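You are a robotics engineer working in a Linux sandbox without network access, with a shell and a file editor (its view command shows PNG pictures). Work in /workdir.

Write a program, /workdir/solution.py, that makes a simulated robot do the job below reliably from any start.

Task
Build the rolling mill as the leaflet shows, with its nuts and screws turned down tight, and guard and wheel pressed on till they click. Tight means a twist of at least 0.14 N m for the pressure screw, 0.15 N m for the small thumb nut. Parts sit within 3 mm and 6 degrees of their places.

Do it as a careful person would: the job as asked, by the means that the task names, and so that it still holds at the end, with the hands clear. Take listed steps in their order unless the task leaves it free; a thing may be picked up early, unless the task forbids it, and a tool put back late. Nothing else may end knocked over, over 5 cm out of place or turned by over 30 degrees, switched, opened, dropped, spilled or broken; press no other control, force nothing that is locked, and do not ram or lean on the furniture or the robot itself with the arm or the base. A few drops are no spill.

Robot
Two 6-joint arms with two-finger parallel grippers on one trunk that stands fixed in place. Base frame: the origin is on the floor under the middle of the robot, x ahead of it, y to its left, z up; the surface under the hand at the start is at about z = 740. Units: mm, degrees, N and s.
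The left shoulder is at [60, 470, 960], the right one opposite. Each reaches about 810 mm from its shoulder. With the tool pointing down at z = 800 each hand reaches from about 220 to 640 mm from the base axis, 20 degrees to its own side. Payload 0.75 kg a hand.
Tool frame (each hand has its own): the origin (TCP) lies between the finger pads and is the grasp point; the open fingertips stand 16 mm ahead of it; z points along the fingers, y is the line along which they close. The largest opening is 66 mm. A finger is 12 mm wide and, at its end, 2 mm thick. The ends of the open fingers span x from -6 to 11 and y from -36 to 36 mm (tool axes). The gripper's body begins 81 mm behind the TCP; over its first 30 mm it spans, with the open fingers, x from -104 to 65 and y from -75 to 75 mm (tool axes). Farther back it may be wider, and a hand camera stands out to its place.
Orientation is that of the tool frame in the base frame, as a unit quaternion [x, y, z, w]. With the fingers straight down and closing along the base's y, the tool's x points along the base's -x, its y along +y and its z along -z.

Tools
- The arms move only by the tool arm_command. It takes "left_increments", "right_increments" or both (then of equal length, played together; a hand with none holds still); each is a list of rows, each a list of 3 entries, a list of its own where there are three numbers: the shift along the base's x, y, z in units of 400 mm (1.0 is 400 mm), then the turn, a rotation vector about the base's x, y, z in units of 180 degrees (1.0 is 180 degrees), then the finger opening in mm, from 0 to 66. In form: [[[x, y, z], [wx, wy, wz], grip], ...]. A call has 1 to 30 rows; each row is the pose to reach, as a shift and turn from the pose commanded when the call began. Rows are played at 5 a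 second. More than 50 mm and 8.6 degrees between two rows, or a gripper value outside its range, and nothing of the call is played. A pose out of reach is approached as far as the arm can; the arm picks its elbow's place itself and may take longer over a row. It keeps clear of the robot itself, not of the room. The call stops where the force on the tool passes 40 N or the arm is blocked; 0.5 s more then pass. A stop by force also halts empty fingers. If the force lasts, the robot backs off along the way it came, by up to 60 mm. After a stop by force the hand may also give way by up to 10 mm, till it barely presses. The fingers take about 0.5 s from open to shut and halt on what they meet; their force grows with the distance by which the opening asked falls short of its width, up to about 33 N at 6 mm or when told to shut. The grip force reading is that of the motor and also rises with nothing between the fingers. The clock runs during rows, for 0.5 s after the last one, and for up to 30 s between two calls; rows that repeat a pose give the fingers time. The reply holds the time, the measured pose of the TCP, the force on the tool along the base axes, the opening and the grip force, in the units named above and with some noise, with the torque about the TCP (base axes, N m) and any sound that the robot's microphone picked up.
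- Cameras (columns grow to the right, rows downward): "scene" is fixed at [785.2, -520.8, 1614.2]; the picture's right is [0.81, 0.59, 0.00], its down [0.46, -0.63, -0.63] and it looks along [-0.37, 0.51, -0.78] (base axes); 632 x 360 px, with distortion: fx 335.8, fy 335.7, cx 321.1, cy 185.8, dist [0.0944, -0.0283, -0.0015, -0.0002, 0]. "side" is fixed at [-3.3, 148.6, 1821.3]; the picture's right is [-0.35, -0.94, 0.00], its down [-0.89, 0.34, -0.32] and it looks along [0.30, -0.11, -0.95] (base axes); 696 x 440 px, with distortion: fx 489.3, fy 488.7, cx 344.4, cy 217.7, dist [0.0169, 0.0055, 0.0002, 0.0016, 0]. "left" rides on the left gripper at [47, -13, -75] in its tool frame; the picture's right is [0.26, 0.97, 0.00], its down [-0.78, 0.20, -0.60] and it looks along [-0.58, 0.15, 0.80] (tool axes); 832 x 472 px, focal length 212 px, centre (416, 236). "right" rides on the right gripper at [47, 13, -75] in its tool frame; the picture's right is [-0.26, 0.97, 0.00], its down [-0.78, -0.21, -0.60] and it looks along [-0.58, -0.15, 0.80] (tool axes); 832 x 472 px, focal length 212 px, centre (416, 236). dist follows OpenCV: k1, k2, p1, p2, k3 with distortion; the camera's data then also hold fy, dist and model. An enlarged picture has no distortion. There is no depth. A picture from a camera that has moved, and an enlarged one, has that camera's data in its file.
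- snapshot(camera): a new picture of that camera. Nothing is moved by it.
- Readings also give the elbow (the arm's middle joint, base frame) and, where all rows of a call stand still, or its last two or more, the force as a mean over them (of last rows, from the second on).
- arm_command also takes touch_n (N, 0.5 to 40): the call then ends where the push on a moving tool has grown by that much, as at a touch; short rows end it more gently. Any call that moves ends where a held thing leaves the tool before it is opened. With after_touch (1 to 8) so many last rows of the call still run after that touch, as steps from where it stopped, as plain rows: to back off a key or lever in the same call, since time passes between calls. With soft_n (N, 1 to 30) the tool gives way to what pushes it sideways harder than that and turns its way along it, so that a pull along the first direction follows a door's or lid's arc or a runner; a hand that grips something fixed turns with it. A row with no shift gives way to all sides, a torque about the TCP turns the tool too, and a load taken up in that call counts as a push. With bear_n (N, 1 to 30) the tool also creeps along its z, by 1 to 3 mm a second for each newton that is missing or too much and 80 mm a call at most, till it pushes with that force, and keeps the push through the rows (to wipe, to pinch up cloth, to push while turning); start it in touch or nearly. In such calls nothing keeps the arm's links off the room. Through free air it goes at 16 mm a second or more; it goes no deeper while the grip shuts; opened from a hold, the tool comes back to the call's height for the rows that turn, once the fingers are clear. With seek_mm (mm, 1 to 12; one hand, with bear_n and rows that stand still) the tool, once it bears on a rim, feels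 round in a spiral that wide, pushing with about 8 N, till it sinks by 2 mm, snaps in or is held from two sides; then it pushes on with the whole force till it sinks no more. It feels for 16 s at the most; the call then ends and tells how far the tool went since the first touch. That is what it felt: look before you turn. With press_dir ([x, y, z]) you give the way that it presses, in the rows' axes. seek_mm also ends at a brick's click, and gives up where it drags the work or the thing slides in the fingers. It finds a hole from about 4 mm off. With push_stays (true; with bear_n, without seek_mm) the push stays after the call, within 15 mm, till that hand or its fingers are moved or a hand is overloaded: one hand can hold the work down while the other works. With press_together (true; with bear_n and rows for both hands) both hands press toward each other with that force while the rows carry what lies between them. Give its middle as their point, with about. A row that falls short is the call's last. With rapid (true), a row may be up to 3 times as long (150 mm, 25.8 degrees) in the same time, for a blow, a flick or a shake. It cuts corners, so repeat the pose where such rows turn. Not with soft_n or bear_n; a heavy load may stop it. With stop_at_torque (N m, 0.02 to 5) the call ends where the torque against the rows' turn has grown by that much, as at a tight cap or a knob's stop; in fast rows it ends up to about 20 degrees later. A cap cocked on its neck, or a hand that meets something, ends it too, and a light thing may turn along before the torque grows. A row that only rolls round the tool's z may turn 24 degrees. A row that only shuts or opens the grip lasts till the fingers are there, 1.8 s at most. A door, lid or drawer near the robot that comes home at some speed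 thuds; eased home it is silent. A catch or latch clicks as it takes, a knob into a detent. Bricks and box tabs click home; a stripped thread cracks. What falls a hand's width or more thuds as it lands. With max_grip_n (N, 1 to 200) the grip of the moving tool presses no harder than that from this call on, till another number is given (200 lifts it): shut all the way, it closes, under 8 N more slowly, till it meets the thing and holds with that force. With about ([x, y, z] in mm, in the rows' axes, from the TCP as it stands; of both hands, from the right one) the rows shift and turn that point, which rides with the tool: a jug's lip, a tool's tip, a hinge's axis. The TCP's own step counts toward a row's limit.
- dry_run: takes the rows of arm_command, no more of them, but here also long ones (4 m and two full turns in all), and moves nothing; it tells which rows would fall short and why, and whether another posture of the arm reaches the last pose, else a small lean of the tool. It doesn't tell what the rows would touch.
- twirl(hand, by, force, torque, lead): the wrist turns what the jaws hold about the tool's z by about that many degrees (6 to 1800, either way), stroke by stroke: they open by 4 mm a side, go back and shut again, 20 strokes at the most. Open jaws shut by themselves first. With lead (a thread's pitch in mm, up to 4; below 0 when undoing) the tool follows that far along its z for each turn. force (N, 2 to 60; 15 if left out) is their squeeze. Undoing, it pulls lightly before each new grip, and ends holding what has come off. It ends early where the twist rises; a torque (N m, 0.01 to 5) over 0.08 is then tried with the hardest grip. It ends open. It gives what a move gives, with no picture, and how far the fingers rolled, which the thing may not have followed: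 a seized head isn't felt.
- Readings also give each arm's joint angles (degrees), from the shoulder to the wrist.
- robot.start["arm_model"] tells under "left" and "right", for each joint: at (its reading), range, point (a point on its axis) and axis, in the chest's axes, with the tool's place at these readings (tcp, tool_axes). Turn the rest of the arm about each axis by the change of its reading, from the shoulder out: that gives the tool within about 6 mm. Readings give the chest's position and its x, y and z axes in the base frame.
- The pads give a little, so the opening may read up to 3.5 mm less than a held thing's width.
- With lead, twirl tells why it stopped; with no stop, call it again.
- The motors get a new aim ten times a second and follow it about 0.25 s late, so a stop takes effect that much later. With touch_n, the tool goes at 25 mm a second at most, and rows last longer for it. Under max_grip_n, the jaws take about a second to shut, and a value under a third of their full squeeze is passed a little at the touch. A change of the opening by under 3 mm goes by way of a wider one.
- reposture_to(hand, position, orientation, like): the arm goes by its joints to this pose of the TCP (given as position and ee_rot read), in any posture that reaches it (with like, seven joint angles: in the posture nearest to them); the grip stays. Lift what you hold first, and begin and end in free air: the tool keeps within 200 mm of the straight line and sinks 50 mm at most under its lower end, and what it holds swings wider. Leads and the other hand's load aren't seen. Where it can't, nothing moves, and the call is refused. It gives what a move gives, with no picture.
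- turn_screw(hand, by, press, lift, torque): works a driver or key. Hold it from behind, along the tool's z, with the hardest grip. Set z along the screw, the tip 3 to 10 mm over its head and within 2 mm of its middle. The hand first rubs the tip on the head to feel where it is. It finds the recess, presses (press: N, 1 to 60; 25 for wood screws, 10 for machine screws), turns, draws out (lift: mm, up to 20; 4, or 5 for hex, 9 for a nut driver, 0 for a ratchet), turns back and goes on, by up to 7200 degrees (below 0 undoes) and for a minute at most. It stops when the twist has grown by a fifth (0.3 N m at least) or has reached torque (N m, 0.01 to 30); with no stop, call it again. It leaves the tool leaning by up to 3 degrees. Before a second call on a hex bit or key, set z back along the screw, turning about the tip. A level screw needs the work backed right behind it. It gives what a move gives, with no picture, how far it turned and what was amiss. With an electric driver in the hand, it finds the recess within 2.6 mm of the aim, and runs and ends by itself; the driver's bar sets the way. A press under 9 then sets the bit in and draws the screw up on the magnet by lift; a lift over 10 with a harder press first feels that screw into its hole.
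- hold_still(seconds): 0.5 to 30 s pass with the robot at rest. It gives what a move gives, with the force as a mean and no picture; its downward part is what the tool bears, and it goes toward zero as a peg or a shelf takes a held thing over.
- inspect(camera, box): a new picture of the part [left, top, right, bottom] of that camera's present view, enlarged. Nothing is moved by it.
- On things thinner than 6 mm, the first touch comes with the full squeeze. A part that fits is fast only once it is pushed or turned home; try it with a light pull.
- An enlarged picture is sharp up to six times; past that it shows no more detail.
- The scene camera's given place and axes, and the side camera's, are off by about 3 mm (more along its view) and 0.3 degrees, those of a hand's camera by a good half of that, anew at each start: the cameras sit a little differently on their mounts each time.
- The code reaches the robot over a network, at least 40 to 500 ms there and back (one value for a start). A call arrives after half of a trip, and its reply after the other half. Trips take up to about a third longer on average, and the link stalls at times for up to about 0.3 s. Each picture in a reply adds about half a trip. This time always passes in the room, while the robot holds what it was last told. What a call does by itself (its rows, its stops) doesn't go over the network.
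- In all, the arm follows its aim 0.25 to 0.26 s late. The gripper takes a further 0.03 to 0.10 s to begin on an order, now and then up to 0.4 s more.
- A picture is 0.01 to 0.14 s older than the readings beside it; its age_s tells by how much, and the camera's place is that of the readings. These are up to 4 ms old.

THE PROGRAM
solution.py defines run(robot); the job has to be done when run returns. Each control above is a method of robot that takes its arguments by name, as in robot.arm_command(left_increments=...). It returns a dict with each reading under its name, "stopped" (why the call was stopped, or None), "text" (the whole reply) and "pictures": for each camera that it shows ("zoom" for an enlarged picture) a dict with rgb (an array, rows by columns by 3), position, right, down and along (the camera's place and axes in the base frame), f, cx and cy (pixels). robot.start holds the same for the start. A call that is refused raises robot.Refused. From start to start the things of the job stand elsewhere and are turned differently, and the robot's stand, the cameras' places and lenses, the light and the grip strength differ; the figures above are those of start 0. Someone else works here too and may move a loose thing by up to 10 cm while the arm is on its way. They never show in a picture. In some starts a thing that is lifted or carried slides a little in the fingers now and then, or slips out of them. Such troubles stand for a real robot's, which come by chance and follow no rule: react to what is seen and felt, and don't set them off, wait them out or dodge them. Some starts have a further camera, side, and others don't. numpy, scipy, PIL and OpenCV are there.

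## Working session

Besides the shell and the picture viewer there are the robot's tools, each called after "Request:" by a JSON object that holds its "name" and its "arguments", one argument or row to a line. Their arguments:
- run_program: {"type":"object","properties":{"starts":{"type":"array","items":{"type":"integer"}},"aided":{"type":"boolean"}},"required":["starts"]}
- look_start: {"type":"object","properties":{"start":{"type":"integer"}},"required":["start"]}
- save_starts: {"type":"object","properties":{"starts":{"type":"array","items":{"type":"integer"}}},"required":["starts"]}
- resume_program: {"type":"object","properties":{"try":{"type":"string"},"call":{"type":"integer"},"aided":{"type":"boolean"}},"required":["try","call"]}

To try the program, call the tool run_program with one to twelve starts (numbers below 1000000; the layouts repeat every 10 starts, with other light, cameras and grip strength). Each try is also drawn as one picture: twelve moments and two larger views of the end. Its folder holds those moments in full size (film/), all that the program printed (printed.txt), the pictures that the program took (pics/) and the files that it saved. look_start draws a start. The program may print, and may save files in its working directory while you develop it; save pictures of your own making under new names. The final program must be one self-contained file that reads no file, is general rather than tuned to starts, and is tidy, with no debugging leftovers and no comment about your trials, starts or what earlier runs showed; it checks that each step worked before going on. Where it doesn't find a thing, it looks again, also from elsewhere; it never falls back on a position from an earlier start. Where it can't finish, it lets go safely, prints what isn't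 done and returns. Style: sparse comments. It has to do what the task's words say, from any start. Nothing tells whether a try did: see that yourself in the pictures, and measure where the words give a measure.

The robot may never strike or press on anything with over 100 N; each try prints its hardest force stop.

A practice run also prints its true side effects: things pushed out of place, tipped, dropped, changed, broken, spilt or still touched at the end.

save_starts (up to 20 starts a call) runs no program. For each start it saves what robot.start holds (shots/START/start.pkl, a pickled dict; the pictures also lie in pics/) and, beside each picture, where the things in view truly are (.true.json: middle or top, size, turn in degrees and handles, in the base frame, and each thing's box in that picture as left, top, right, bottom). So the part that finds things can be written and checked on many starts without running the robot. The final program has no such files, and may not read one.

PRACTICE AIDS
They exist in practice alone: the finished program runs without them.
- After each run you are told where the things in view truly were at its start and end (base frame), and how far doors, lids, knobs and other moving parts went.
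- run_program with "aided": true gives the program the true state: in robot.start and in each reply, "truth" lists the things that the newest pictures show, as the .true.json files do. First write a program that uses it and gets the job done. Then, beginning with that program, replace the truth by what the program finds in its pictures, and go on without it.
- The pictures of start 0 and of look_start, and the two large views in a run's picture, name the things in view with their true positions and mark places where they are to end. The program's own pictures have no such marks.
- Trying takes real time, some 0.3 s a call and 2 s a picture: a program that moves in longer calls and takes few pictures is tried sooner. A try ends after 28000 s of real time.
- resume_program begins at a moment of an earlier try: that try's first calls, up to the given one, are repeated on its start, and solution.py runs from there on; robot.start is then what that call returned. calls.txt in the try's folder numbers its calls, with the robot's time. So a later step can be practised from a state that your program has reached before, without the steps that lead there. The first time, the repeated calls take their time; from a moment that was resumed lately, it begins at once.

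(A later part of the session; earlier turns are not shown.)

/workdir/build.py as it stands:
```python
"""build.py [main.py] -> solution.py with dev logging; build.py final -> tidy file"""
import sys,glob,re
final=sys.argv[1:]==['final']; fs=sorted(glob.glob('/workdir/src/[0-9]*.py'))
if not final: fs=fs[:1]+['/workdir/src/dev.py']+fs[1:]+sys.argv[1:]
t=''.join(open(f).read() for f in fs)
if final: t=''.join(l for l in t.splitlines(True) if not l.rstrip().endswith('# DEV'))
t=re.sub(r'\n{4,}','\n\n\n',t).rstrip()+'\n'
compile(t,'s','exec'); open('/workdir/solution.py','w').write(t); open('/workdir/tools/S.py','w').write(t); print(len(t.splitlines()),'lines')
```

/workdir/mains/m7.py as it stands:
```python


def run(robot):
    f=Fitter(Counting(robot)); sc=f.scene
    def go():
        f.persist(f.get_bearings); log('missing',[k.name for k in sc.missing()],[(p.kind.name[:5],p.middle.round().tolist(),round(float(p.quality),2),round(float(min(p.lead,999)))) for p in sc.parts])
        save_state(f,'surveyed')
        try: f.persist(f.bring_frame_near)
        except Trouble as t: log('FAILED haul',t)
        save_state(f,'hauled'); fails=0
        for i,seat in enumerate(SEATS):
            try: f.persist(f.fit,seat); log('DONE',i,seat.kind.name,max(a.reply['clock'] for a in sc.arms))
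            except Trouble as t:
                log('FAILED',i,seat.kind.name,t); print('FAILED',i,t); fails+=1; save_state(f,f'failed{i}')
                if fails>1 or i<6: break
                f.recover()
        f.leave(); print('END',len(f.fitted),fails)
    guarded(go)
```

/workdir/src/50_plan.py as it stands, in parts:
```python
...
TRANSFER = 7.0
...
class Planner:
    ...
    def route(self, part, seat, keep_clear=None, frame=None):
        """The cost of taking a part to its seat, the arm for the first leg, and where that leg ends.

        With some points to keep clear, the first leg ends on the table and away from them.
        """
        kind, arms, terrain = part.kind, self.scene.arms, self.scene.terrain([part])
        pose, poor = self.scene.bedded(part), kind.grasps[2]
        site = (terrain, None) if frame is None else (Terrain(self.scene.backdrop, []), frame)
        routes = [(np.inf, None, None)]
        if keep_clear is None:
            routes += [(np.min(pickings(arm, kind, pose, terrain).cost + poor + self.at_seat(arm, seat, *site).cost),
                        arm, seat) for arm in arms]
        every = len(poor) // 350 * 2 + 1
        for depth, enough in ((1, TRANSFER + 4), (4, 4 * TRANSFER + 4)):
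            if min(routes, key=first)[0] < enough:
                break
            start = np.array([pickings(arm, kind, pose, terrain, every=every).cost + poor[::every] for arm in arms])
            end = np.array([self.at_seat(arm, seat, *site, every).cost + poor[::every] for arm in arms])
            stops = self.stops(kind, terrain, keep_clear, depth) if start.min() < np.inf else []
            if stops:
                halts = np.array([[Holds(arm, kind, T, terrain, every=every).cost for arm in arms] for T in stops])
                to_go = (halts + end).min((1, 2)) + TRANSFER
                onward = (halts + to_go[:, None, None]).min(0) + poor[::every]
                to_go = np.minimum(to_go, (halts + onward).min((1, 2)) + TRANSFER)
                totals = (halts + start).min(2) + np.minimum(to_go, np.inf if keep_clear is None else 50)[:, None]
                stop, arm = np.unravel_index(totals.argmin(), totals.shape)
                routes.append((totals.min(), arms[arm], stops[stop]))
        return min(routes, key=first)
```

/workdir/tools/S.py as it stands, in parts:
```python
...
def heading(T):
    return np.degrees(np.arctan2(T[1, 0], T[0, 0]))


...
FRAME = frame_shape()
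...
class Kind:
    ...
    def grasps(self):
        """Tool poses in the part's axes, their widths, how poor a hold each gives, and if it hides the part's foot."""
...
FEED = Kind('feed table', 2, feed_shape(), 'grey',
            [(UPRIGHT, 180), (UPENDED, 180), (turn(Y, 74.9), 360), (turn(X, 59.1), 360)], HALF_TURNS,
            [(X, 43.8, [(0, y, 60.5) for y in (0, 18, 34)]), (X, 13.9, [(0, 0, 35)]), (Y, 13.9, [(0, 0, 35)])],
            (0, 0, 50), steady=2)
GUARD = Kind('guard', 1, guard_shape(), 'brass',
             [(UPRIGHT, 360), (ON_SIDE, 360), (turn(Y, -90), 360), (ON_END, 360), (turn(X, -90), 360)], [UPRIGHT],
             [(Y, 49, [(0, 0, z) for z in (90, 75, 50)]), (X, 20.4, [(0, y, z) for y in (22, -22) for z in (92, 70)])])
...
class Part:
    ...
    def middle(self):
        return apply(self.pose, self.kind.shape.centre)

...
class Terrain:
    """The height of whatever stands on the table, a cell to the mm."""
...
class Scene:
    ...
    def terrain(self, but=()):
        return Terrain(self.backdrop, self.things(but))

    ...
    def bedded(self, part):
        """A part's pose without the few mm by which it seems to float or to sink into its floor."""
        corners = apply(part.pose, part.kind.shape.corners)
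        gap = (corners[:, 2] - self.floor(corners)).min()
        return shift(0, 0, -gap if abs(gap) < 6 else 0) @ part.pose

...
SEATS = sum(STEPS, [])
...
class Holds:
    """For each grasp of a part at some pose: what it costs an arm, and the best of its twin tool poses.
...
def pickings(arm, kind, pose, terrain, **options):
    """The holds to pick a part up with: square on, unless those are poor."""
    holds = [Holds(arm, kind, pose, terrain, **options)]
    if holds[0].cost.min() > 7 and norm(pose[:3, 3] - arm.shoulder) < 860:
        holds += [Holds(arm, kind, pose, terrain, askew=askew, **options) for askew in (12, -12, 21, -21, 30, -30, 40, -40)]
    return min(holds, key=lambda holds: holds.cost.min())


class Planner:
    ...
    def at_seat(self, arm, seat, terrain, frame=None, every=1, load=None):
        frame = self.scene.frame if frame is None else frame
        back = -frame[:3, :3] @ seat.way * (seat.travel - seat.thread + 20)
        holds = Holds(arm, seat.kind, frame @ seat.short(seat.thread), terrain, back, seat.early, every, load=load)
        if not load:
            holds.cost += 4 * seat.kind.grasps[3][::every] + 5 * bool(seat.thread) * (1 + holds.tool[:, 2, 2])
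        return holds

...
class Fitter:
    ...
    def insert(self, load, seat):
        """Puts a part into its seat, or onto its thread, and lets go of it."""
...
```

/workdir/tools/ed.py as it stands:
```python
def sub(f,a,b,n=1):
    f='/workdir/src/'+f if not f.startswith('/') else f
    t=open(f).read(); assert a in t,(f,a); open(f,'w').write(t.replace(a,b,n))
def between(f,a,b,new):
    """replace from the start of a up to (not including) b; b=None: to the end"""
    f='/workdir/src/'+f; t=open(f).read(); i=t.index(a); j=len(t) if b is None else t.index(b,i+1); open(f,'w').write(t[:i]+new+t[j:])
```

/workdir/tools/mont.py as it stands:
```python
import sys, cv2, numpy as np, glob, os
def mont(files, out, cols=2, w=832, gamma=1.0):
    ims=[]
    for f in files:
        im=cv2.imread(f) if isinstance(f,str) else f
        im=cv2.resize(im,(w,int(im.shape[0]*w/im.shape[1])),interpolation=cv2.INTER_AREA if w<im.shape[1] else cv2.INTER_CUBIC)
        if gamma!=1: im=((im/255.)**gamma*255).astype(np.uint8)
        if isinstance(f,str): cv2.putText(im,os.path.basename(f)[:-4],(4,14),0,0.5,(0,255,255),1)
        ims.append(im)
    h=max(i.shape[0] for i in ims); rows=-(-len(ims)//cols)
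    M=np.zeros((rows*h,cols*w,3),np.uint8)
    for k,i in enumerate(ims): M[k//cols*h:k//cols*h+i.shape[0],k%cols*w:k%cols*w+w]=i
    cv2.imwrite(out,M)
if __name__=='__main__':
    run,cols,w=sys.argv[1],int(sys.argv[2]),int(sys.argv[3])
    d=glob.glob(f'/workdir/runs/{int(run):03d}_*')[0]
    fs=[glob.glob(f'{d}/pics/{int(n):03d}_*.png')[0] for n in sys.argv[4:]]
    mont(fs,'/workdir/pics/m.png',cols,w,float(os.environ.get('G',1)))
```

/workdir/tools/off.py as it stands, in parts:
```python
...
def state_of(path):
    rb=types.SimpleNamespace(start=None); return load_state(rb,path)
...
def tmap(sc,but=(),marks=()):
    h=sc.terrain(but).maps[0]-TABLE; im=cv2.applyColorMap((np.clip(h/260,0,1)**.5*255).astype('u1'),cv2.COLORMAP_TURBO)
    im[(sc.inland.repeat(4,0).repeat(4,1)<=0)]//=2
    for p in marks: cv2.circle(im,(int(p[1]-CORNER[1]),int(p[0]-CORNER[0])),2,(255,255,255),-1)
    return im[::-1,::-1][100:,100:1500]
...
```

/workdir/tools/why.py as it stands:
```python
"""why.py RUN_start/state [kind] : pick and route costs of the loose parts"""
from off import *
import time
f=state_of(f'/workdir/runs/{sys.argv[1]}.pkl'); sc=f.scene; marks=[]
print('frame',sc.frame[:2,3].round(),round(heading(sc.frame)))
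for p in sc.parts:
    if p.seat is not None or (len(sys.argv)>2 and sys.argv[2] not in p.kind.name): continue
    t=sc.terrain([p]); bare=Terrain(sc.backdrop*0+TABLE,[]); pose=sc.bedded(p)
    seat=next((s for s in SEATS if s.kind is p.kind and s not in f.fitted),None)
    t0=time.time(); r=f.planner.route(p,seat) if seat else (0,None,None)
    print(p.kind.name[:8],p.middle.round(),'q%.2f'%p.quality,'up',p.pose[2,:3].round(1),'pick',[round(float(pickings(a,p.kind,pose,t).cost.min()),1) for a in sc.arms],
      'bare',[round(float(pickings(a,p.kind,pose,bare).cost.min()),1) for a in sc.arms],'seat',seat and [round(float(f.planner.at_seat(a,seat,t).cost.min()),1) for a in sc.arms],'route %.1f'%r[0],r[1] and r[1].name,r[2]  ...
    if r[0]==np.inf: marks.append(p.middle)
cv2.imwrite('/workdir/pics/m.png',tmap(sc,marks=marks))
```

```bash
cd /workdir/tools; cat > t24.py <<'EOF'
from off import *
f=state_of('/workdir/runs/036_start30/end.pkl'); sc=f.scene; pl=f.planner
print([ (p.kind.name,p.middle.round().tolist(),p.seat is not None) for p in sc.parts])
p=[p for p in sc.parts if p.kind is FEED and p.seat is None][0]; t=sc.terrain([p])
seat=next(s for s in SEATS if s.kind is FEED and s not in f.fitted)
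stops=pl.stops(FEED,t,None,4); print(len(stops))
spots={tuple(T[:2,3].round()) for T in stops}; print(spots)
every=len(FEED.grasps[2])//350*2+1
start=np.array([pickings(a,FEED,sc.bedded(p),t,every=every).cost for a in sc.arms]); print('start',(start<np.inf).sum(1))
end=np.array([pl.at_seat(a,seat,t,None,every).cost for a in sc.arms]); print('end',(end<np.inf).sum(1))
halts=np.array([[Holds(a,FEED,T,t,every=every).cost for a in sc.arms] for T in stops])
for T,h in zip(stops,halts):
    a=(h+start).min(1); b=(h+end).min(1)
    if a.min()<np.inf or b.min()<np.inf: print(T[:3,3].round(),T[2,2].round(),round(heading(T)),a,b)
cv2.imwrite('/workdir/pics/m.png',tmap(sc,marks=[T[:3,3] for T in stops]))
EOF
python3 t24.py | head -70
```

```text
[('long roller', [355.0, 34.0, 795.0], True), ('short roller', [358.0, 21.0, 833.0], True), ('feed table', [301.0, 14.0, 789.0], True), ('feed table', [409.0, -485.0, 756.0], False), ('guard', [370.0, -46.0, 923.0], True), ('wheel', [341.0, 105.0, 801.0], True), ('yoke', [348.0, 71.0, 861.0], True), ('yoke', [366.0, -17.0, 863.0], True), ('pressure screw', [347.0, 72.0, 879.0], True), ('pressure screw', [367.0, -18.0, 881.0], True), ('double bearing', [347.0, 72.0, 818.0], True), ('double bearing', [366.0, -17.0, 816.0], True), ('half bearing', [347.0, 72.0, 790.0], True), ('half bearing', [366.0, -17.0, 791.0], True), ('half bearing', [347.0, 72.0, 838.0], True), ('half bearing', [366.0, -17.0, 856.0], True), ('nut', [314.0, 65.0, 876.0], True), ('nut', [333.0, -24.0, 877.0], True), ('nut', [399.0, -11.0, 875.0], True), ('nut', [367.0, -345.0, 756.0], False)]
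316
{(np.float64(498.0), np.float64(-426.0)), (np.float64(354.0), np.float64(-150.0)), (np.float64(510.0), np.float64(-6.0)), (np.float64(474.0), np.float64(-54.0)), (np.float64(426.0), np.float64(498.0)), (np.float64(594.0), np.float64(42.0)), (np.float64(570.0), np.float64(66.0)), (np.float64(498.0), np.float64(498.0)), (np.float64(498.0), np.float64(-402.0)), (np.float64(342.0), np.float64(162.0)), (np.float64(498.0), np.float64(-390.0)), (np.float64(438.0), np.float64(258.0)), (np.float64(474.0), np.float64(-18.0)), (np.float64(546.0), np.float64(114.0)), (np.float64(486.0), np.float64(78.0)), (np.float64(318.0), np.float64(-186.0)), (np.float64(354.0), np.float64(-102.0)), (np.float64(522.0), np.float64(138.0)), (np.float64(486.0), np.float64(90.0)), (np.float64(390.0), np.float64(498.0)), (np.float64(318.0), np.float64(186.0)), (np.float64(426.0), np.float64(-162.0)), (np.float64(510.0), np.float64(54.0)), (np.float64(582.0), np.float64(6.0)), (np.float64(534.0), np.float64(-30.0)), (np.float64(606.0), np.float64(78.0)), (np.float64(318.0), np.float64(-150.0)), (np.float64(474.0), np.float64(18.0)), (np.float64(510.0), np.float64(-462.0)), (np.float64(534.0), np.float64(78.0)), (np.float64(402.0), np.float64(258.0)), (np.float64(486.0), np.float64(126.0)), (np.float64(570.0), np.float64(138.0)), (np.float64(462.0), np.float64(498.0)), (np.float64(498.0), np.float64(-498.0)), (np.float64(510.0), np.float64(462.0)), (np.float64(510.0), np.float64(102.0)), (np.float64(570.0), np.float64(-30.0)), (np.float64(474.0), np.float64(54.0)), (np.float64(546.0), np.float64(6.0)), (np.float64(390.0), np.float64(-150.0)), (np.float64(318.0), np.float64(-102.0)), (np.float64(510.0), np.float64(-54.0)), (np.float64(474.0), np.float64(-462.0)), (np.float64(474.0), np.float64(450.0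)), (np.float64(450.0), np.float64(90.0)), (np.float64(546.0), np.float64(42.0)), (np.float64(582.0), np.float64(102.0)), (np.float64(378.0), np.float64(162.0)), (np.float64(426.0), np.float64(-66.0)), (np.float64(390.0), np.float64(-114.0)), (np.float64(498.0), np.float64(-438.0))}
start [ 0 16]
end [7 0]
[450.  90. 740.] 1.0 0 [inf inf] [6.54  inf]
[450.  90. 740.] 1.0 30 [inf inf] [8.33  inf]
[450.  90. 740.] 1.0 60 [inf inf] [7.57  inf]
[450.  90. 740.] 1.0 90 [inf inf] [6.35  inf]
[450.  90. 740.] 1.0 120 [inf inf] [6.07  inf]
[450.  90. 740.] 1.0 150 [inf inf] [6.13  inf]
[498. 498. 740.] 1.0 0 [inf inf] [6.01  inf]
[498. 498. 740.] 1.0 30 [inf inf] [5.93  inf]
[498. 498. 740.] 1.0 60 [inf inf] [5.91  inf]
[498. 498. 740.] 1.0 90 [inf inf] [5.91  inf]
[498. 498. 740.] 1.0 120 [inf inf] [5.91  inf]
[498. 498. 740.] 1.0 150 [inf inf] [6.27  inf]
[342. 162. 740.] 1.0 90 [inf inf] [9.9 inf]
[342. 162. 740.] 1.0 120 [inf inf] [5.97  inf]
[474.  54. 740.] 1.0 0 [inf inf] [8.83  inf]
[474.  54. 740.] 1.0 30 [inf inf] [10.6  inf]
[474.  54. 740.] 1.0 60 [inf inf] [9.25  inf]
[474.  54. 740.] 1.0 150 [inf inf] [7.83  inf]
[510. 462. 740.] 1.0 0 [inf inf] [5.99  inf]
[510. 462. 740.] 1.0 30 [inf inf] [5.92  inf]
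[510. 462. 740.] 1.0 60 [inf inf] [5.91  inf]
[510. 462. 740.] 1.0 90 [inf inf] [5.91  inf]
[510. 462. 740.] 1.0 120 [inf inf] [5.91  inf]
[510. 462. 740.] 1.0 150 [inf inf] [5.93  inf]
[318. 186. 740.] 1.0 0 [inf inf] [6.59  inf]
[318. 186. 740.] 1.0 30 [inf inf] [7.57  inf]
[318. 186. 740.] 1.0 60 [inf inf] [6.33  inf]
[318. 186. 740.] 1.0 90 [inf inf] [5.92  inf]
[318. 186. 740.] 1.0 120 [inf inf] [5.97  inf]
[318. 186. 740.] 1.0 150 [inf inf] [6.14  inf]
[474.  18. 740.] 1.0 0 [inf inf] [12.35   inf]
[474. 450. 740.] 1.0 0 [inf inf] [5.98  inf]
[474. 450. 740.] 1.0 30 [inf inf] [5.92  inf]
[474. 450. 740.] 1.0 60 [inf inf] [5.91  inf]
[474. 450. 740.] 1.0 90 [inf inf] [5.91  inf]
[474. 450. 740.] 1.0 120 [inf inf] [5.91  inf]
[474. 450. 740.] 1.0 150 [inf inf] [5.93  inf]
[378. 162. 740.] 1.0 60 [inf inf] [7.27  inf]
[378. 162. 740.] 1.0 90 [inf inf] [7.91  inf]
[378. 162. 740.] 1.0 120 [inf inf] [5.96  inf]
[486.  90. 740.] 1.0 0 [inf inf] [6.49  inf]
[486.  90. 740.] 1.0 30 [inf inf] [7.3 inf]
[486.  90. 740.] 1.0 60 [inf inf] [7.3 inf]
[486.  90. 740.] 1.0 90 [inf inf] [7.29  inf]
[486.  90. 740.] 1.0 120 [inf inf] [7.31  inf]
[486.  90. 740.] 1.0 150 [inf inf] [6.58  inf]
[462. 498. 740.] 1.0 0 [inf inf] [6.01  inf]
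[462. 498. 740.] 1.0 30 [inf inf] [5.93  inf]
[462. 498. 740.] 1.0 60 [inf inf] [5.91  inf]
[462. 498. 740.] 1.0 90 [inf inf] [5.91  inf]
[462. 498. 740.] 1.0 120 [inf inf] [5.91  inf]
[462. 498. 740.] 1.0 150 [inf inf] [6.27  inf]
[510.  -6. 806.] -1.0 90 [inf 5.3] [inf inf]
[534. -30. 806.] -1.0 90 [ inf 7.23] [inf inf]
[546.   6. 806.] -1.0 60 [ inf 7.01] [inf inf]
[ 498. -402.  806.] -1.0 60 [ inf 6.16] [inf inf]
[ 498. -402.  806.] -1.0 90 [ inf 5.39] [inf inf]
[ 498. -402.  806.] -1.0 120 [ inf 5.17] [inf inf]
[ 498. -402.  806.] -1.0 150 [ inf 8.62] [inf inf]
[570. -30. 806.] -1.0 30 [ inf 9.98] [inf inf]
[570. -30. 806.] -1.0 60 [ inf 6.47] [inf inf]
[534.  78. 806.] -1.0 60 [ inf 9.26] [inf inf]
[546.  42. 806.] -1.0 60 [ inf 9.07] [inf inf]
[ 498. -438.  806.] -1.0 60 [ inf 6.99] [inf inf]
[ 498. -438.  806.] -1.0 90 [ inf 7.17] [inf inf]
```

View /workdir/pics/m.png

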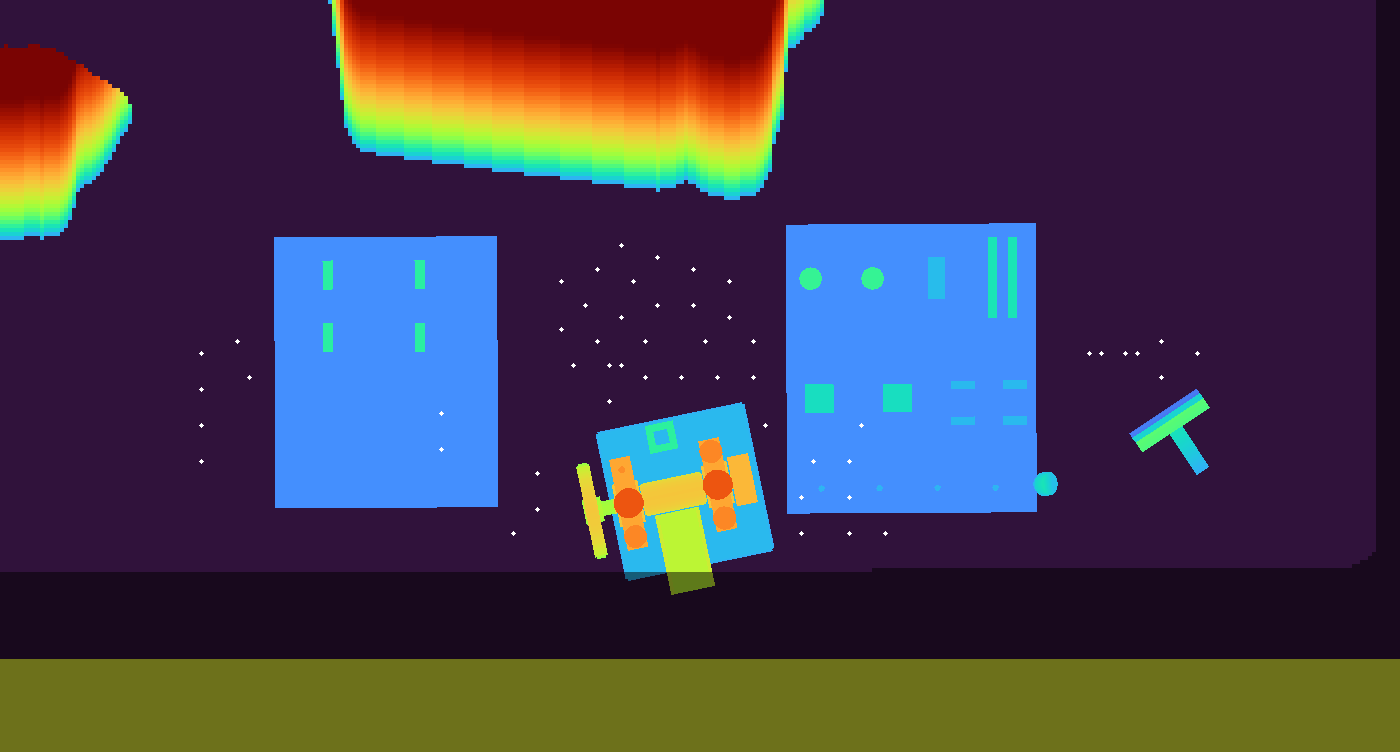

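```bash
cd /workdir/tools; ./T 36 39 | tail -30; cat > t24.py <<'EOF'
from off import *
f=state_of('/workdir/runs/036_start39/end.pkl'); sc=f.scene; pl=f.planner
print([ (p.kind.name,p.middle.round().tolist(),p.seat is not None) for p in sc.parts])
p=[p for p in sc.parts if p.kind is GUARD and p.seat is None][0]; t=sc.terrain([p])
seat=SEATS[10]
for a in sc.arms:
    print(pl.at_seat(a,seat,t).cost.min(), pl.at_seat(a,seat,Terrain(sc.backdrop,[(FRAME,sc.frame)])).cost.min(), pl.at_seat(a,seat,Terrain(sc.backdrop,[])).cost.min())
cv2.imwrite('/workdir/pics/m.png',tmap(sc))
EOF
python3 t24.py | head -70
```

```text
1052:STOP right 1587.60 row 4 : the arm was blocked [-7. 4.1 -5.5]
1053:TROUBLE the right arm met something on its way
1056:STOP right 1592.00 row 4 : the arm was blocked [-6.1 2. -5.1]
1057:TROUBLE the right arm met something on its way
1058:FAILED 12 yoke the right arm met something on its way
<1126:13@1775> <1212:14@1978> <1280:15@2163> 1318:TROUBLE the fingers have missed the nut
1331:TROUBLE the fingers have missed the nut
1333:lost nut [384.41 -7.78 749.05]
1334:TROUBLE the nut is not where it was
<1401:16@2442> 1403:lost pressure screw [592.54 -60. 776.26]
1404:TROUBLE the pressure screw is not where it was
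1463:UNSEAT pressure screw
1469:TROUBLE the pressure screw does not get tight
1475:UNSEAT pressure screw
1482:TROUBLE the pressure screw does not get tight
1488:UNSEAT pressure screw
1494:TROUBLE the pressure screw does not get tight
1500:UNSEAT pressure screw
1506:TROUBLE the pressure screw does not get tight
1507:FAILED 17 pressure screw the pressure screw does not get tight
1582:TROUBLE the pressure screw does not get tight
1598:TROUBLE the pressure screw does not get tight
1614:SOUND 3005.20 heard: thud
1615:TROUBLE the pressure screw does not get tight
1624:TROUBLE the pressure screw does not get tight
1630:UNSEAT pressure screw
1634:TROUBLE the pressure screw does not get tight
1635:FAILED 18 pressure screw the pressure screw does not get tight
1685:SOUND 3138.00 heard: snap
<1688:19@3139> 
[('long roller', [422.0, 136.0, 800.0], True), ('short roller', [430.0, 124.0, 832.0], True), ('feed table', [379.0, 96.0, 791.0], True), ('feed table', [735.0, -174.0, 776.0], False), ('guard', [494.0, 546.0, 791.0], False), ('wheel', [360.0, 223.0, 803.0], True), ('yoke', [672.0, -325.0, 754.0], False), ('yoke', [498.0, -533.0, 785.0], False), ('pressure screw', [399.0, 166.0, 879.0], True), ('pressure screw', [452.0, 92.0, 901.0], True), ('double bearing', [399.0, 166.0, 818.0], True), ('double bearing', [453.0, 93.0, 817.0], True), ('half bearing', [399.0, 167.0, 792.0], True), ('half bearing', [453.0, 93.0, 791.0], True), ('half bearing', [399.0, 166.0, 846.0], True), ('half bearing', [453.0, 93.0, 840.0], True), ('nut', [371.0, 146.0, 876.0], True), ('nut', [426.0, 186.0, 876.0], True), ('nut', [424.0, 72.0, 876.0], True), ('nut', [479.0, 112.0, 876.0], True)]
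inf 0.5283804868531833 0.0005343265541135864
inf 10.193330379033897 4.08038155638753
```

```bash
cd /workdir; cat > /tmp/e.py <<'EOF'
import sys; sys.path.insert(0,'/workdir/tools')
from ed import *
sub('50_plan.py', '''        for depth, enough in ((1, TRANSFER + 4), (4, 4 * TRANSFER + 4)):''', '''        for depth, rests, enough in ((1, None, TRANSFER + 4), (4, None, 4 * TRANSFER + 4),
                                     (1, kind.steady and kind.rests, np.inf)):''')
sub('50_plan.py', '''self.stops(kind, terrain, keep_clear, depth) if''', '''self.stops(kind, terrain, keep_clear, depth, rests) if''')
EOF
python3 /tmp/e.py; python3 build.py mains/m7.py; cd tools;  python3 why.py 036_start30/end feed; cd ..
```

```text
2462 lines
frame [357.  26.] 102
feed tab [ 409. -485.  756.] q0.62 up [-1.   0.   0.3] pick [inf, 0.0] bare [inf, 0.0] seat [5.8, inf] route inf None False 5.5s
```

```bash
cd /workdir; cat > /tmp/e.py <<'EOF'
import sys; sys.path.insert(0,'/workdir/tools')
from ed import *
sub('50_plan.py', '''        for depth, rests, enough in ((1, None, TRANSFER + 4), (4, None, 4 * TRANSFER + 4),
                                     (1, kind.steady and kind.rests, np.inf)):''','''        for depth, enough in ((1, TRANSFER + 4), (4, 4 * TRANSFER + 4)):''')
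sub('50_plan.py', '''self.stops(kind, terrain, keep_clear, depth, rests) if''', '''self.stops(kind, terrain, keep_clear, depth) if''')
EOF
python3 /tmp/e.py; python3 build.py mains/m7.py; cp -r src old/src_038
```

```text
2461 lines
```

Request:
{"name": "run_program", "arguments": {
  "starts": [42,44,45,46]
}}

```text
start 42: the program ran to its end; ended at 1883 s after 1291 calls; force stops 5, the hardest at 40 N; side effects: none; picture: runs/038_start42/film.png
truly, at the start (base frame, mm): mill frame middle [526.0, 96.0, 810.0], turned -95.0 degrees; long roller middle [509.0, 310.0, 773.0], turned 0.0 degrees; short roller middle [572.0, 324.0, 773.0], turned 0.0 degrees; half bearing middle [665.0, 345.0, 748.0], turned 151.0 degrees; double bearing middle [465.0, 456.0, 752.0], turned 78.0 degrees; half bearing middle [443.0, 380.0, 757.0], turned -90.0 degrees; feed table middle [497.0, -150.0, 782.0], turned 15.0 degrees; cheek yoke middle [470.0, -67.0, 749.0], turned -89.0 degrees; half bearing middle [394.0, 121.0, 748.0], turned 62.0 degrees; double bearing middle [352.0, 286.0, 765.0], turned -163.0 degrees; half bearing middle [371.0, 380.0, 757.0], turned -90.0 degrees; feed table middle [327.0, -386.0, 773.0], turned -94.0 degrees; cheek yoke middle [434.0, -367.0, 749.0], turned 104.0 degrees; pressure screw middle [560.0, -48.0, 770.0], turned -111.0 degrees; small thumb nut middle [339.0, 159.0, 747.0], turned 166.0 degrees; small thumb nut middle [664.0, -184.0, 747.0], turned -125.0 degrees
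truly, at the end (base frame, mm): mill frame middle [526.0, 96.0, 810.0], turned -94.0 degrees; long roller middle [525.0, 75.0, 800.0], turned 176.0 degrees; short roller middle [526.0, 89.0, 832.0], turned 176.0 degrees; half bearing middle [529.0, 129.0, 792.0], turned 85.0 degrees; double bearing middle [529.0, 129.0, 816.0], turned 85.0 degrees; half bearing middle [529.0, 129.0, 841.0], turned -94.0 degrees; feed table middle [467.0, 89.0, 789.0], turned -94.0 degrees; cheek yoke middle [321.0, 73.0, 786.0], turned 150.0 degrees; half bearing middle [522.0, 38.0, 792.0], turned 85.0 degrees; double bearing middle [522.0, 38.0, 816.0], turned 85.0 degrees; half bearing middle [522.0, 38.0, 852.0], turned 86.0 degrees; feed table middle [327.0, -386.0, 773.0], turned -94.0 degrees; cheek yoke middle [372.0, -100.0, 758.0], turned 26.0 degrees; pressure screw middle [560.0, -48.0, 770.0], turned -111.0 degrees; small thumb nut middle [339.0, 159.0, 747.0], turned 166.0 degrees; small thumb nut middle [664.0, -184.0, 747.0], turned -125.0 degrees
FAILED 8 there is no way to bring a feed table to its place
FAILED 11 the yoke is not where it was
END 10 2

start 44: the program ran to its end; ended at 2870 s after 1579 calls; force stops 9, the hardest at 40 N; side effects: none; picture: runs/038_start44/film.png
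truly, at the start (base frame, mm): mill frame middle [535.0, -43.0, 810.0], turned -88.0 degrees; long roller middle [527.0, 215.0, 773.0], turned -3.0 degrees; short roller middle [591.0, 226.0, 773.0], turned -3.0 degrees; half bearing middle [530.0, 67.0, 748.0], turned -102.0 degrees; double bearing middle [415.0, 80.0, 756.0], turned 129.0 degrees; half bearing middle [465.0, 288.0, 757.0], turned -93.0 degrees; feed table middle [385.0, -288.0, 782.0], turned -52.0 degrees; cheek yoke middle [440.0, -367.0, 766.0], turned -90.0 degrees; half bearing middle [587.0, 120.0, 757.0], turned -70.0 degrees; double bearing middle [310.0, 25.0, 756.0], turned -98.0 degrees; half bearing middle [393.0, 291.0, 757.0], turned -93.0 degrees; feed table middle [506.0, -537.0, 773.0], turned -16.0 degrees; cheek yoke middle [341.0, -435.0, 758.0], turned -44.0 degrees; pressure screw middle [422.0, -207.0, 779.0], turned -157.0 degrees; small thumb nut middle [347.0, -77.0, 747.0], turned -6.0 degrees; small thumb nut middle [613.0, -356.0, 756.0], turned 73.0 degrees
truly, at the end (base frame, mm): mill frame middle [372.0, -86.0, 810.0], turned -94.0 degrees; long roller middle [371.0, -104.0, 799.0], turned -4.0 degrees; short roller middle [372.0, -91.0, 832.0], turned -5.0 degrees; half bearing middle [368.0, -143.0, 792.0], turned -94.0 degrees; double bearing middle [375.0, -52.0, 816.0], turned 85.0 degrees; half bearing middle [368.0, -143.0, 841.0], turned -95.0 degrees; feed table middle [314.0, -93.0, 789.0], turned 86.0 degrees; cheek yoke middle [374.0, -52.0, 863.0], turned -96.0 degrees; half bearing middle [375.0, -52.0, 792.0], turned -94.0 degrees; double bearing middle [368.0, -143.0, 816.0], turned -95.0 degrees; half bearing middle [375.0, -52.0, 841.0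], turned 85.0 degrees; feed table middle [429.0, -102.0, 789.0], turned -94.0 degrees; cheek yoke middle [369.0, -142.0, 863.0], turned -94.0 degrees; pressure screw middle [369.0, -142.0, 880.0], turned -174.0 degrees; small thumb nut middle [402.0, -145.0, 875.0], turned -86.0 degrees; small thumb nut middle [409.0, -55.0, 875.0], turned 67.0 degrees
END 20 0

start 45: the program crashed; ended at 3707 s after 2020 calls; force stops 1, the hardest at 40 N; side effects: none; picture: runs/038_start45/film.png
truly, at the start (base frame, mm): mill frame middle [427.0, 41.0, 810.0], turned 98.0 degrees; long roller middle [459.0, 260.0, 773.0], turned 0.0 degrees; short roller middle [522.0, 274.0, 773.0], turned 0.0 degrees; half bearing middle [277.0, -69.0, 748.0], turned -101.0 degrees; double bearing middle [475.0, 407.0, 752.0], turned 64.0 degrees; half bearing middle [393.0, 330.0, 757.0], turned -90.0 degrees; feed table middle [634.0, -247.0, 773.0], turned 8.0 degrees; cheek yoke middle [310.0, -437.0, 749.0], turned -64.0 degrees; half bearing middle [406.0, 422.0, 748.0], turned -173.0 degrees; double bearing middle [562.0, 79.0, 756.0], turned -101.0 degrees; half bearing middle [321.0, 330.0, 757.0], turned -90.0 degrees; feed table middle [423.0, -287.0, 782.0], turned 162.0 degrees; cheek yoke middle [400.0, -113.0, 749.0], turned -84.0 degrees; pressure screw middle [551.0, -98.0, 770.0], turned 50.0 degrees; small thumb nut middle [685.0, -350.0, 747.0], turned 14.0 degrees; small thumb nut middle [272.0, -119.0, 747.0], turned 1.0 degrees
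truly, at the end (base frame, mm): mill frame middle [325.0, 8.0, 810.0], turned 96.0 degrees; long roller middle [323.0, 26.0, 799.0], turned -175.0 degrees; short roller middle [325.0, 13.0, 832.0], turned -174.0 degrees; half bearing middle [328.0, -26.0, 792.0], turned 96.0 degrees; double bearing middle [329.0, -26.0, 816.0], turned -84.0 degrees; half bearing middle [320.0, 65.0, 841.0], turned -85.0 degrees; feed table middle [382.0, 25.0, 789.0], turned 96.0 degrees; cheek yoke middle [320.0, 66.0, 863.0], turned 96.0 degrees; half bearing middle [319.0, 65.0, 792.0], turned -85.0 degrees; double bearing middle [320.0, 65.0, 816.0], turned -84.0 degrees; half bearing middle [329.0, -25.0, 841.0], turned 95.0 degrees; feed table middle [267.0, 14.0, 789.0], turned 95.0 degrees; cheek yoke middle [329.0, -25.0, 863.0], turned -85.0 degrees; pressure screw middle [320.0, 66.0, 880.0], turned 85.0 degrees; small thumb nut middle [354.0, 68.0, 875.0], turned 21.0 degrees; pressure screw middle [329.0, -25.0, 880.0], turned 169.0 degrees
FAILED 19 there is no way to bring a wheel to its place
te
    fitted=[(SEATS.index(s), sc.parts.index(p)) for s, p in f.fitted.items()]))
                             ~~~~~~~~~~~~~~^^^
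ValueError: <<run_path>.Part object at 0x7f34d99f5a70> is not in list

Traceback (most recent call last):
  File "solution.py", line 2461, in run
    guarded(go)
    ~~~~~~~^^^^
  File "solution.py", line 160, in guarded
    for f in _F: save_state(f, 'end')
                 ~~~~~~~~~~^^^^^^^^^^
  File "solution.py", line 129, in save_state
    fitted=[(SEATS.index(s), sc.parts.index(p)) for s, p in f.fitted.items()]))
                             ~~~~~~~~~~~~~~^^^
ValueError: <<run_path>.Part object at 0x7f34d99f5a70> is not in list

start 46: the program ran to its end; ended at 789 s after 408 calls; force stops 1, the hardest at 40 N; side effects: none; picture: runs/038_start46/film.png
truly, at the start (base frame, mm): mill frame middle [398.0, -73.0, 810.0], turned 90.0 degrees; long roller middle [519.0, 212.0, 773.0], turned -2.0 degrees; short roller middle [583.0, 224.0, 773.0], turned -2.0 degrees; half bearing middle [411.0, 129.0, 757.0], turned 173.0 degrees; double bearing middle [407.0, 203.0, 765.0], turned -123.0 degrees; half bearing middle [456.0, 285.0, 757.0], turned -92.0 degrees; feed table middle [483.0, -261.0, 782.0], turned 47.0 degrees; cheek yoke middle [608.0, -229.0, 758.0], turned -173.0 degrees; half bearing middle [511.0, 336.0, 754.0], turned 161.0 degrees; double bearing middle [304.0, 53.0, 756.0], turned -26.0 degrees; half bearing middle [384.0, 287.0, 757.0], turned -92.0 degrees; feed table middle [565.0, -87.0, 773.0], turned -71.0 degrees; cheek yoke middle [367.0, -420.0, 758.0], turned -111.0 degrees; pressure screw middle [294.0, -347.0, 770.0], turned 147.0 degrees; small thumb nut middle [650.0, -328.0, 747.0], turned 149.0 degrees; small thumb nut middle [483.0, -417.0, 756.0], turned 92.0 degrees
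truly, at the end (base frame, mm): mill frame middle [344.0, -86.0, 810.0], turned 94.0 degrees; long roller middle [519.0, 212.0, 773.0], turned -2.0 degrees; short roller middle [583.0, 224.0, 773.0], turned -2.0 degrees; half bearing middle [340.0, -29.0, 792.0], turned -86.0 degrees; double bearing middle [407.0, 203.0, 765.0], turned -123.0 degrees; half bearing middle [456.0, 285.0, 757.0], turned -92.0 degrees; feed table middle [483.0, -261.0, 782.0], turned 47.0 degrees; cheek yoke middle [608.0, -229.0, 758.0], turned -173.0 degrees; half bearing middle [346.0, -119.0, 792.0], turned 94.0 degrees; double bearing middle [489.0, -131.0, 756.0], turned -60.0 degrees; half bearing middle [384.0, 287.0, 757.0], turned -92.0 degrees; feed table middle [565.0, -87.0, 773.0], turned -71.0 degrees; cheek yoke middle [367.0, -420.0, 758.0], turned -111.0 degrees; pressure screw middle [294.0, -347.0, 770.0], turned 147.0 degrees; small thumb nut middle [650.0, -328.0, 747.0], turned 149.0 degrees; small thumb nut middle [483.0, -417.0, 756.0], turned 92.0 degrees
FAILED 2 there is no way to bring a long roller to its place
END 2 1
```

```bash
cd /workdir; for s in 42 44 45 46; do echo "== $s"; tools/T 38 $s; done
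```

```text
== 42
331:haul 311.87 stay [316.87] None
<364:0@456> <405:1@510> <454:2@562> 471:TROUBLE the hand met something by the double bearing
<508:3@632> <565:4@709> <603:5@755> 611:lost half bearing [438.58 378.74 755.97]
617:TROUBLE the hand met something by the half bearing
<674:6@838> 679:lost half bearing [438.73 378.93 756.14]
686:TROUBLE the hand met something by the half bearing
<737:7@906> 746:TROUBLE there is no way to bring a feed table to its place
759:TROUBLE there is no way to bring a feed table to its place
772:TROUBLE there is no way to bring a feed table to its place
785:TROUBLE there is no way to bring a feed table to its place
798:TROUBLE there is no way to bring a feed table to its place
807:TROUBLE there is no way to bring a feed table to its place
820:TROUBLE there is no way to bring a feed table to its place
833:TROUBLE there is no way to bring a feed table to its place
834:FAILED 8 feed table there is no way to bring a feed table to its place
852:STOP left 1110.70 row 3 : the force on the tool passed its limit at 40 N (the readings are from after the stop) [ 4.2 -3.4 -0.
853:TROUBLE the left arm met something on its way
855:STOP left 1116.20 row 5 : the force on the tool passed its limit at 40 N (the readings are from after the stop) [-12.8 15.3 -1
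856:TROUBLE the left arm met something on its way
858:STOP left 1121.20 row 3 : the force on the tool passed its limit at 40 N (the readings are from after the stop) [ 9.1 -9.8 0.5
859:TROUBLE the left arm met something on its way
861:STOP left 1126.20 row 4 : the force on the tool passed its limit at 40 N (the readings are from after the stop) [-5.6 5.9 -0.6
862:TROUBLE the left arm met something on its way
<906:9@1198> 955:SOUND 1257.00 heard: snap
<958:10@1263> 1015:TROUBLE the yoke does not go home
1063:TROUBLE the yoke does not go home
1075:lost yoke [317.42 -65.73 786.68]
1122:lost yoke [468.37 -71.21 753.98]
1123:TROUBLE the yoke is not where it was
1243:TROUBLE the yoke does not go home
1317:TROUBLE the yoke does not go home
1365:TROUBLE the yoke does not go home
1382:lost yoke [335.08 90.4 785.83]
1383:TROUBLE the yoke is not where it was
1458:lost yoke [322.88 82.03 794.66]
1459:TROUBLE the yoke is not where it was
1460:FAILED 11 yoke the yoke is not where it was

== 44
158:haul 121.97 stay [456.18] (([65.74]), ([391., -91.]), -73, ['feed table', 'pressure screw', 'pressure screw', 'double bearing'
332:STOP left 571.70 row 4 : the force on the tool passed its limit at 40 N (the readings are from after the stop) [-16. 9.4 0.2]
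333:STOP right 571.70 row 4 : the force on the tool passed its limit at 40 N (the readings are from after the stop) [-7.4 -2. 0. ]
337:haul 56.56 stay [415.44] (([51.]), ([ 365., -104.]), -88, [], [[[0.8, 0.0, -0.6], [-45.5, -31.0, 62.0]], [[-0.8, 0.0, -0.6], [
366:haul 11.45 stay [51.33] (([9.42]), ([352., -78.]), -105, [], [[[0.0, 0.6, -0.8], [-45.5, -31.0, 62.0]], [[0.0, -0.6, -0.8], [4
384:STOP left 691.30 row 5 : the force on the tool passed its limit at 40 N (the readings are from after the stop) [-4.6 17.6 -1. 
385:STOP right 691.30 row 5 : the force on the tool passed its limit at 40 N (the readings are from after the stop) [-23.5 -12.2 0
389:haul 9.19 stay [41.19] None
<451:0@826> <481:1@880> <525:2@946> <557:3@1000> <586:4@1050> 597:STOP left 1078.30 row 3 : the force on the tool passed its limit at 40 N (the readings are from after the stop) [ 6.7 -1.8 -1.
598:TROUBLE the left arm met something on its way
622:STOP left 1121.50 row 3 : the force on the tool passed its limit at 40 N (the readings are from after the stop) [ 6.8 -2.1 -1.
623:TROUBLE the left arm met something on its way
652:TROUBLE the short roller cannot be fitted as it is held
654:STOP left 1184.80 row 4 : the force on the tool passed its limit at 40 N (the readings are from after the stop) [-12.1 24.4 -7
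655:TROUBLE the left arm met something on its way
657:STOP left 1190.80 row 5 : the force on the tool passed its limit at 40 N (the readings are from after the stop) [-14.9 23.5 -7
658:TROUBLE the left arm met something on its way
691:STOP left 1258.10 row 2 : the force on the tool passed its limit at 40 N (the readings are from after the stop) [-14.1 27. -5.
<699:5@1265> 773:UNSEAT half bearing
774:TROUBLE the half bearing is not in its place
<802:6@1435> <838:7@1495> <869:8@1555> <902:9@1608> 968:SOUND 1727.70 heard: snap
<971:10@1734> <1007:11@1783> <1055:12@1845> <1111:13@1999> <1164:14@2160> <1227:15@2327> <1286:16@2483> <1339:17@2643> <1389:18@2795> 1423:SOUND 2862.40 heard: snap
<1426:19@2864> 
== 45
145:haul 38.84 stay [164.64] (([21.8]), ([339., 26.]), 98, ['yoke', 'half bearing'], [[[0.0, -0.6, -0.8], [45.5, 31.0, 62.0]], [[0
219:haul 21.94 stay [42.37] (([18.78]), ([326., 13.]), 98, [], [[[-0.8, 0.0, -0.6], [45.5, -31.0, 62.0]], [[0.0, -0.6, -0.8], [-45
241:haul -3.47 stay [19.53] None
<279:0@474> <314:1@543> <355:2@611> <391:3@663> <447:4@766> <480:5@822> 485:lost half bearing [389.83 331.16 754.85]
<511:6@874> <546:7@927> <581:8@985> <636:9@1102> 685:SOUND 1179.70 heard: snap
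<689:10@1188> <737:11@1250> <772:12@1309> <827:13@1495> 906:TROUBLE the nut does not get tight
<1005:14@2080> 1064:TROUBLE the nut has jammed on its way down
1109:TROUBLE the nut does not get tight
<1134:15@2795> <1199:16@3050> <1254:17@3215> <1311:18@3376> 1336:STOP right 3422.00 row 1 : the held thing left the tool [-0.1 -3.5 -0.3]
1348:STOP left 3455.80 row 2 : the force on the tool passed its limit at 40 N (the readings are from after the stop) [2.1 2.6 4.5]
1371:UNSEAT wheel
1372:TROUBLE the wheel is not in its place
1377:lost wheel [314.93 116.72 800.52]
1378:TROUBLE the wheel is not where it was
1482:TROUBLE there is no grasp for the wheel
1490:TROUBLE there is no way to bring a wheel to its place
1498:TROUBLE there is no way to bring a wheel to its place
1506:TROUBLE there is no way to bring a wheel to its place
1514:TROUBLE there is no way to bring a wheel to its place
1522:TROUBLE there is no way to bring a wheel to its place
1523:FAILED 19 wheel there is no way to bring a wheel to its place
1524:EXC File "solution.py", line 2457, in go | log('FAILED',i,seat.kind.name,t); print('FAILED',i,t); fails+=1; save_state(f,f'fa

== 46
176:haul 14.37 stay [76.] (([11.6]), ([339., -65.]), 90, [], [[[-0.8, 0.0, -0.6], [45.5, -31.0, 62.0]], [[0.0, -0.6, -0.8], [-45.5
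199:haul 23.53 stay [49.47] (([11.39]), ([339., -65.]), 89, ['double bearing'], [[[-0.8, 0.0, -0.6], [45.5, -31.0, 62.0]], [[0.0, 
237:STOP left 355.90 row 3 : the force on the tool passed its limit at 40 N (the readings are from after the stop) [ 5.9 -2.4 0.2]
238:STOP right 355.90 row 3 : the force on the tool passed its limit at 40 N (the readings are from after the stop) [1.6 6.9 1.1]
244:haul 15.54 stay [43.82] (([12.99]), ([352., -65.]), 86, [], [[[0.0, -0.6, -0.8], [45.5, 31.0, 62.0]], [[0.8, 0.0, -0.6], [-45.
267:haul -17.08 stay [14.92] None
<304:0@483> <359:1@571> 365:TROUBLE there is no way to bring a long roller to its place
371:TROUBLE there is no way to bring a long roller to its place
377:TROUBLE there is no way to bring a long roller to its place
383:TROUBLE there is no way to bring a long roller to its place
389:TROUBLE there is no way to bring a long roller to its place
395:TROUBLE there is no way to bring a long roller to its place
401:TROUBLE there is no way to bring a long roller to its place
407:TROUBLE there is no way to bring a long roller to its place
408:FAILED 2 long roller there is no way to bring a long roller to its place
```

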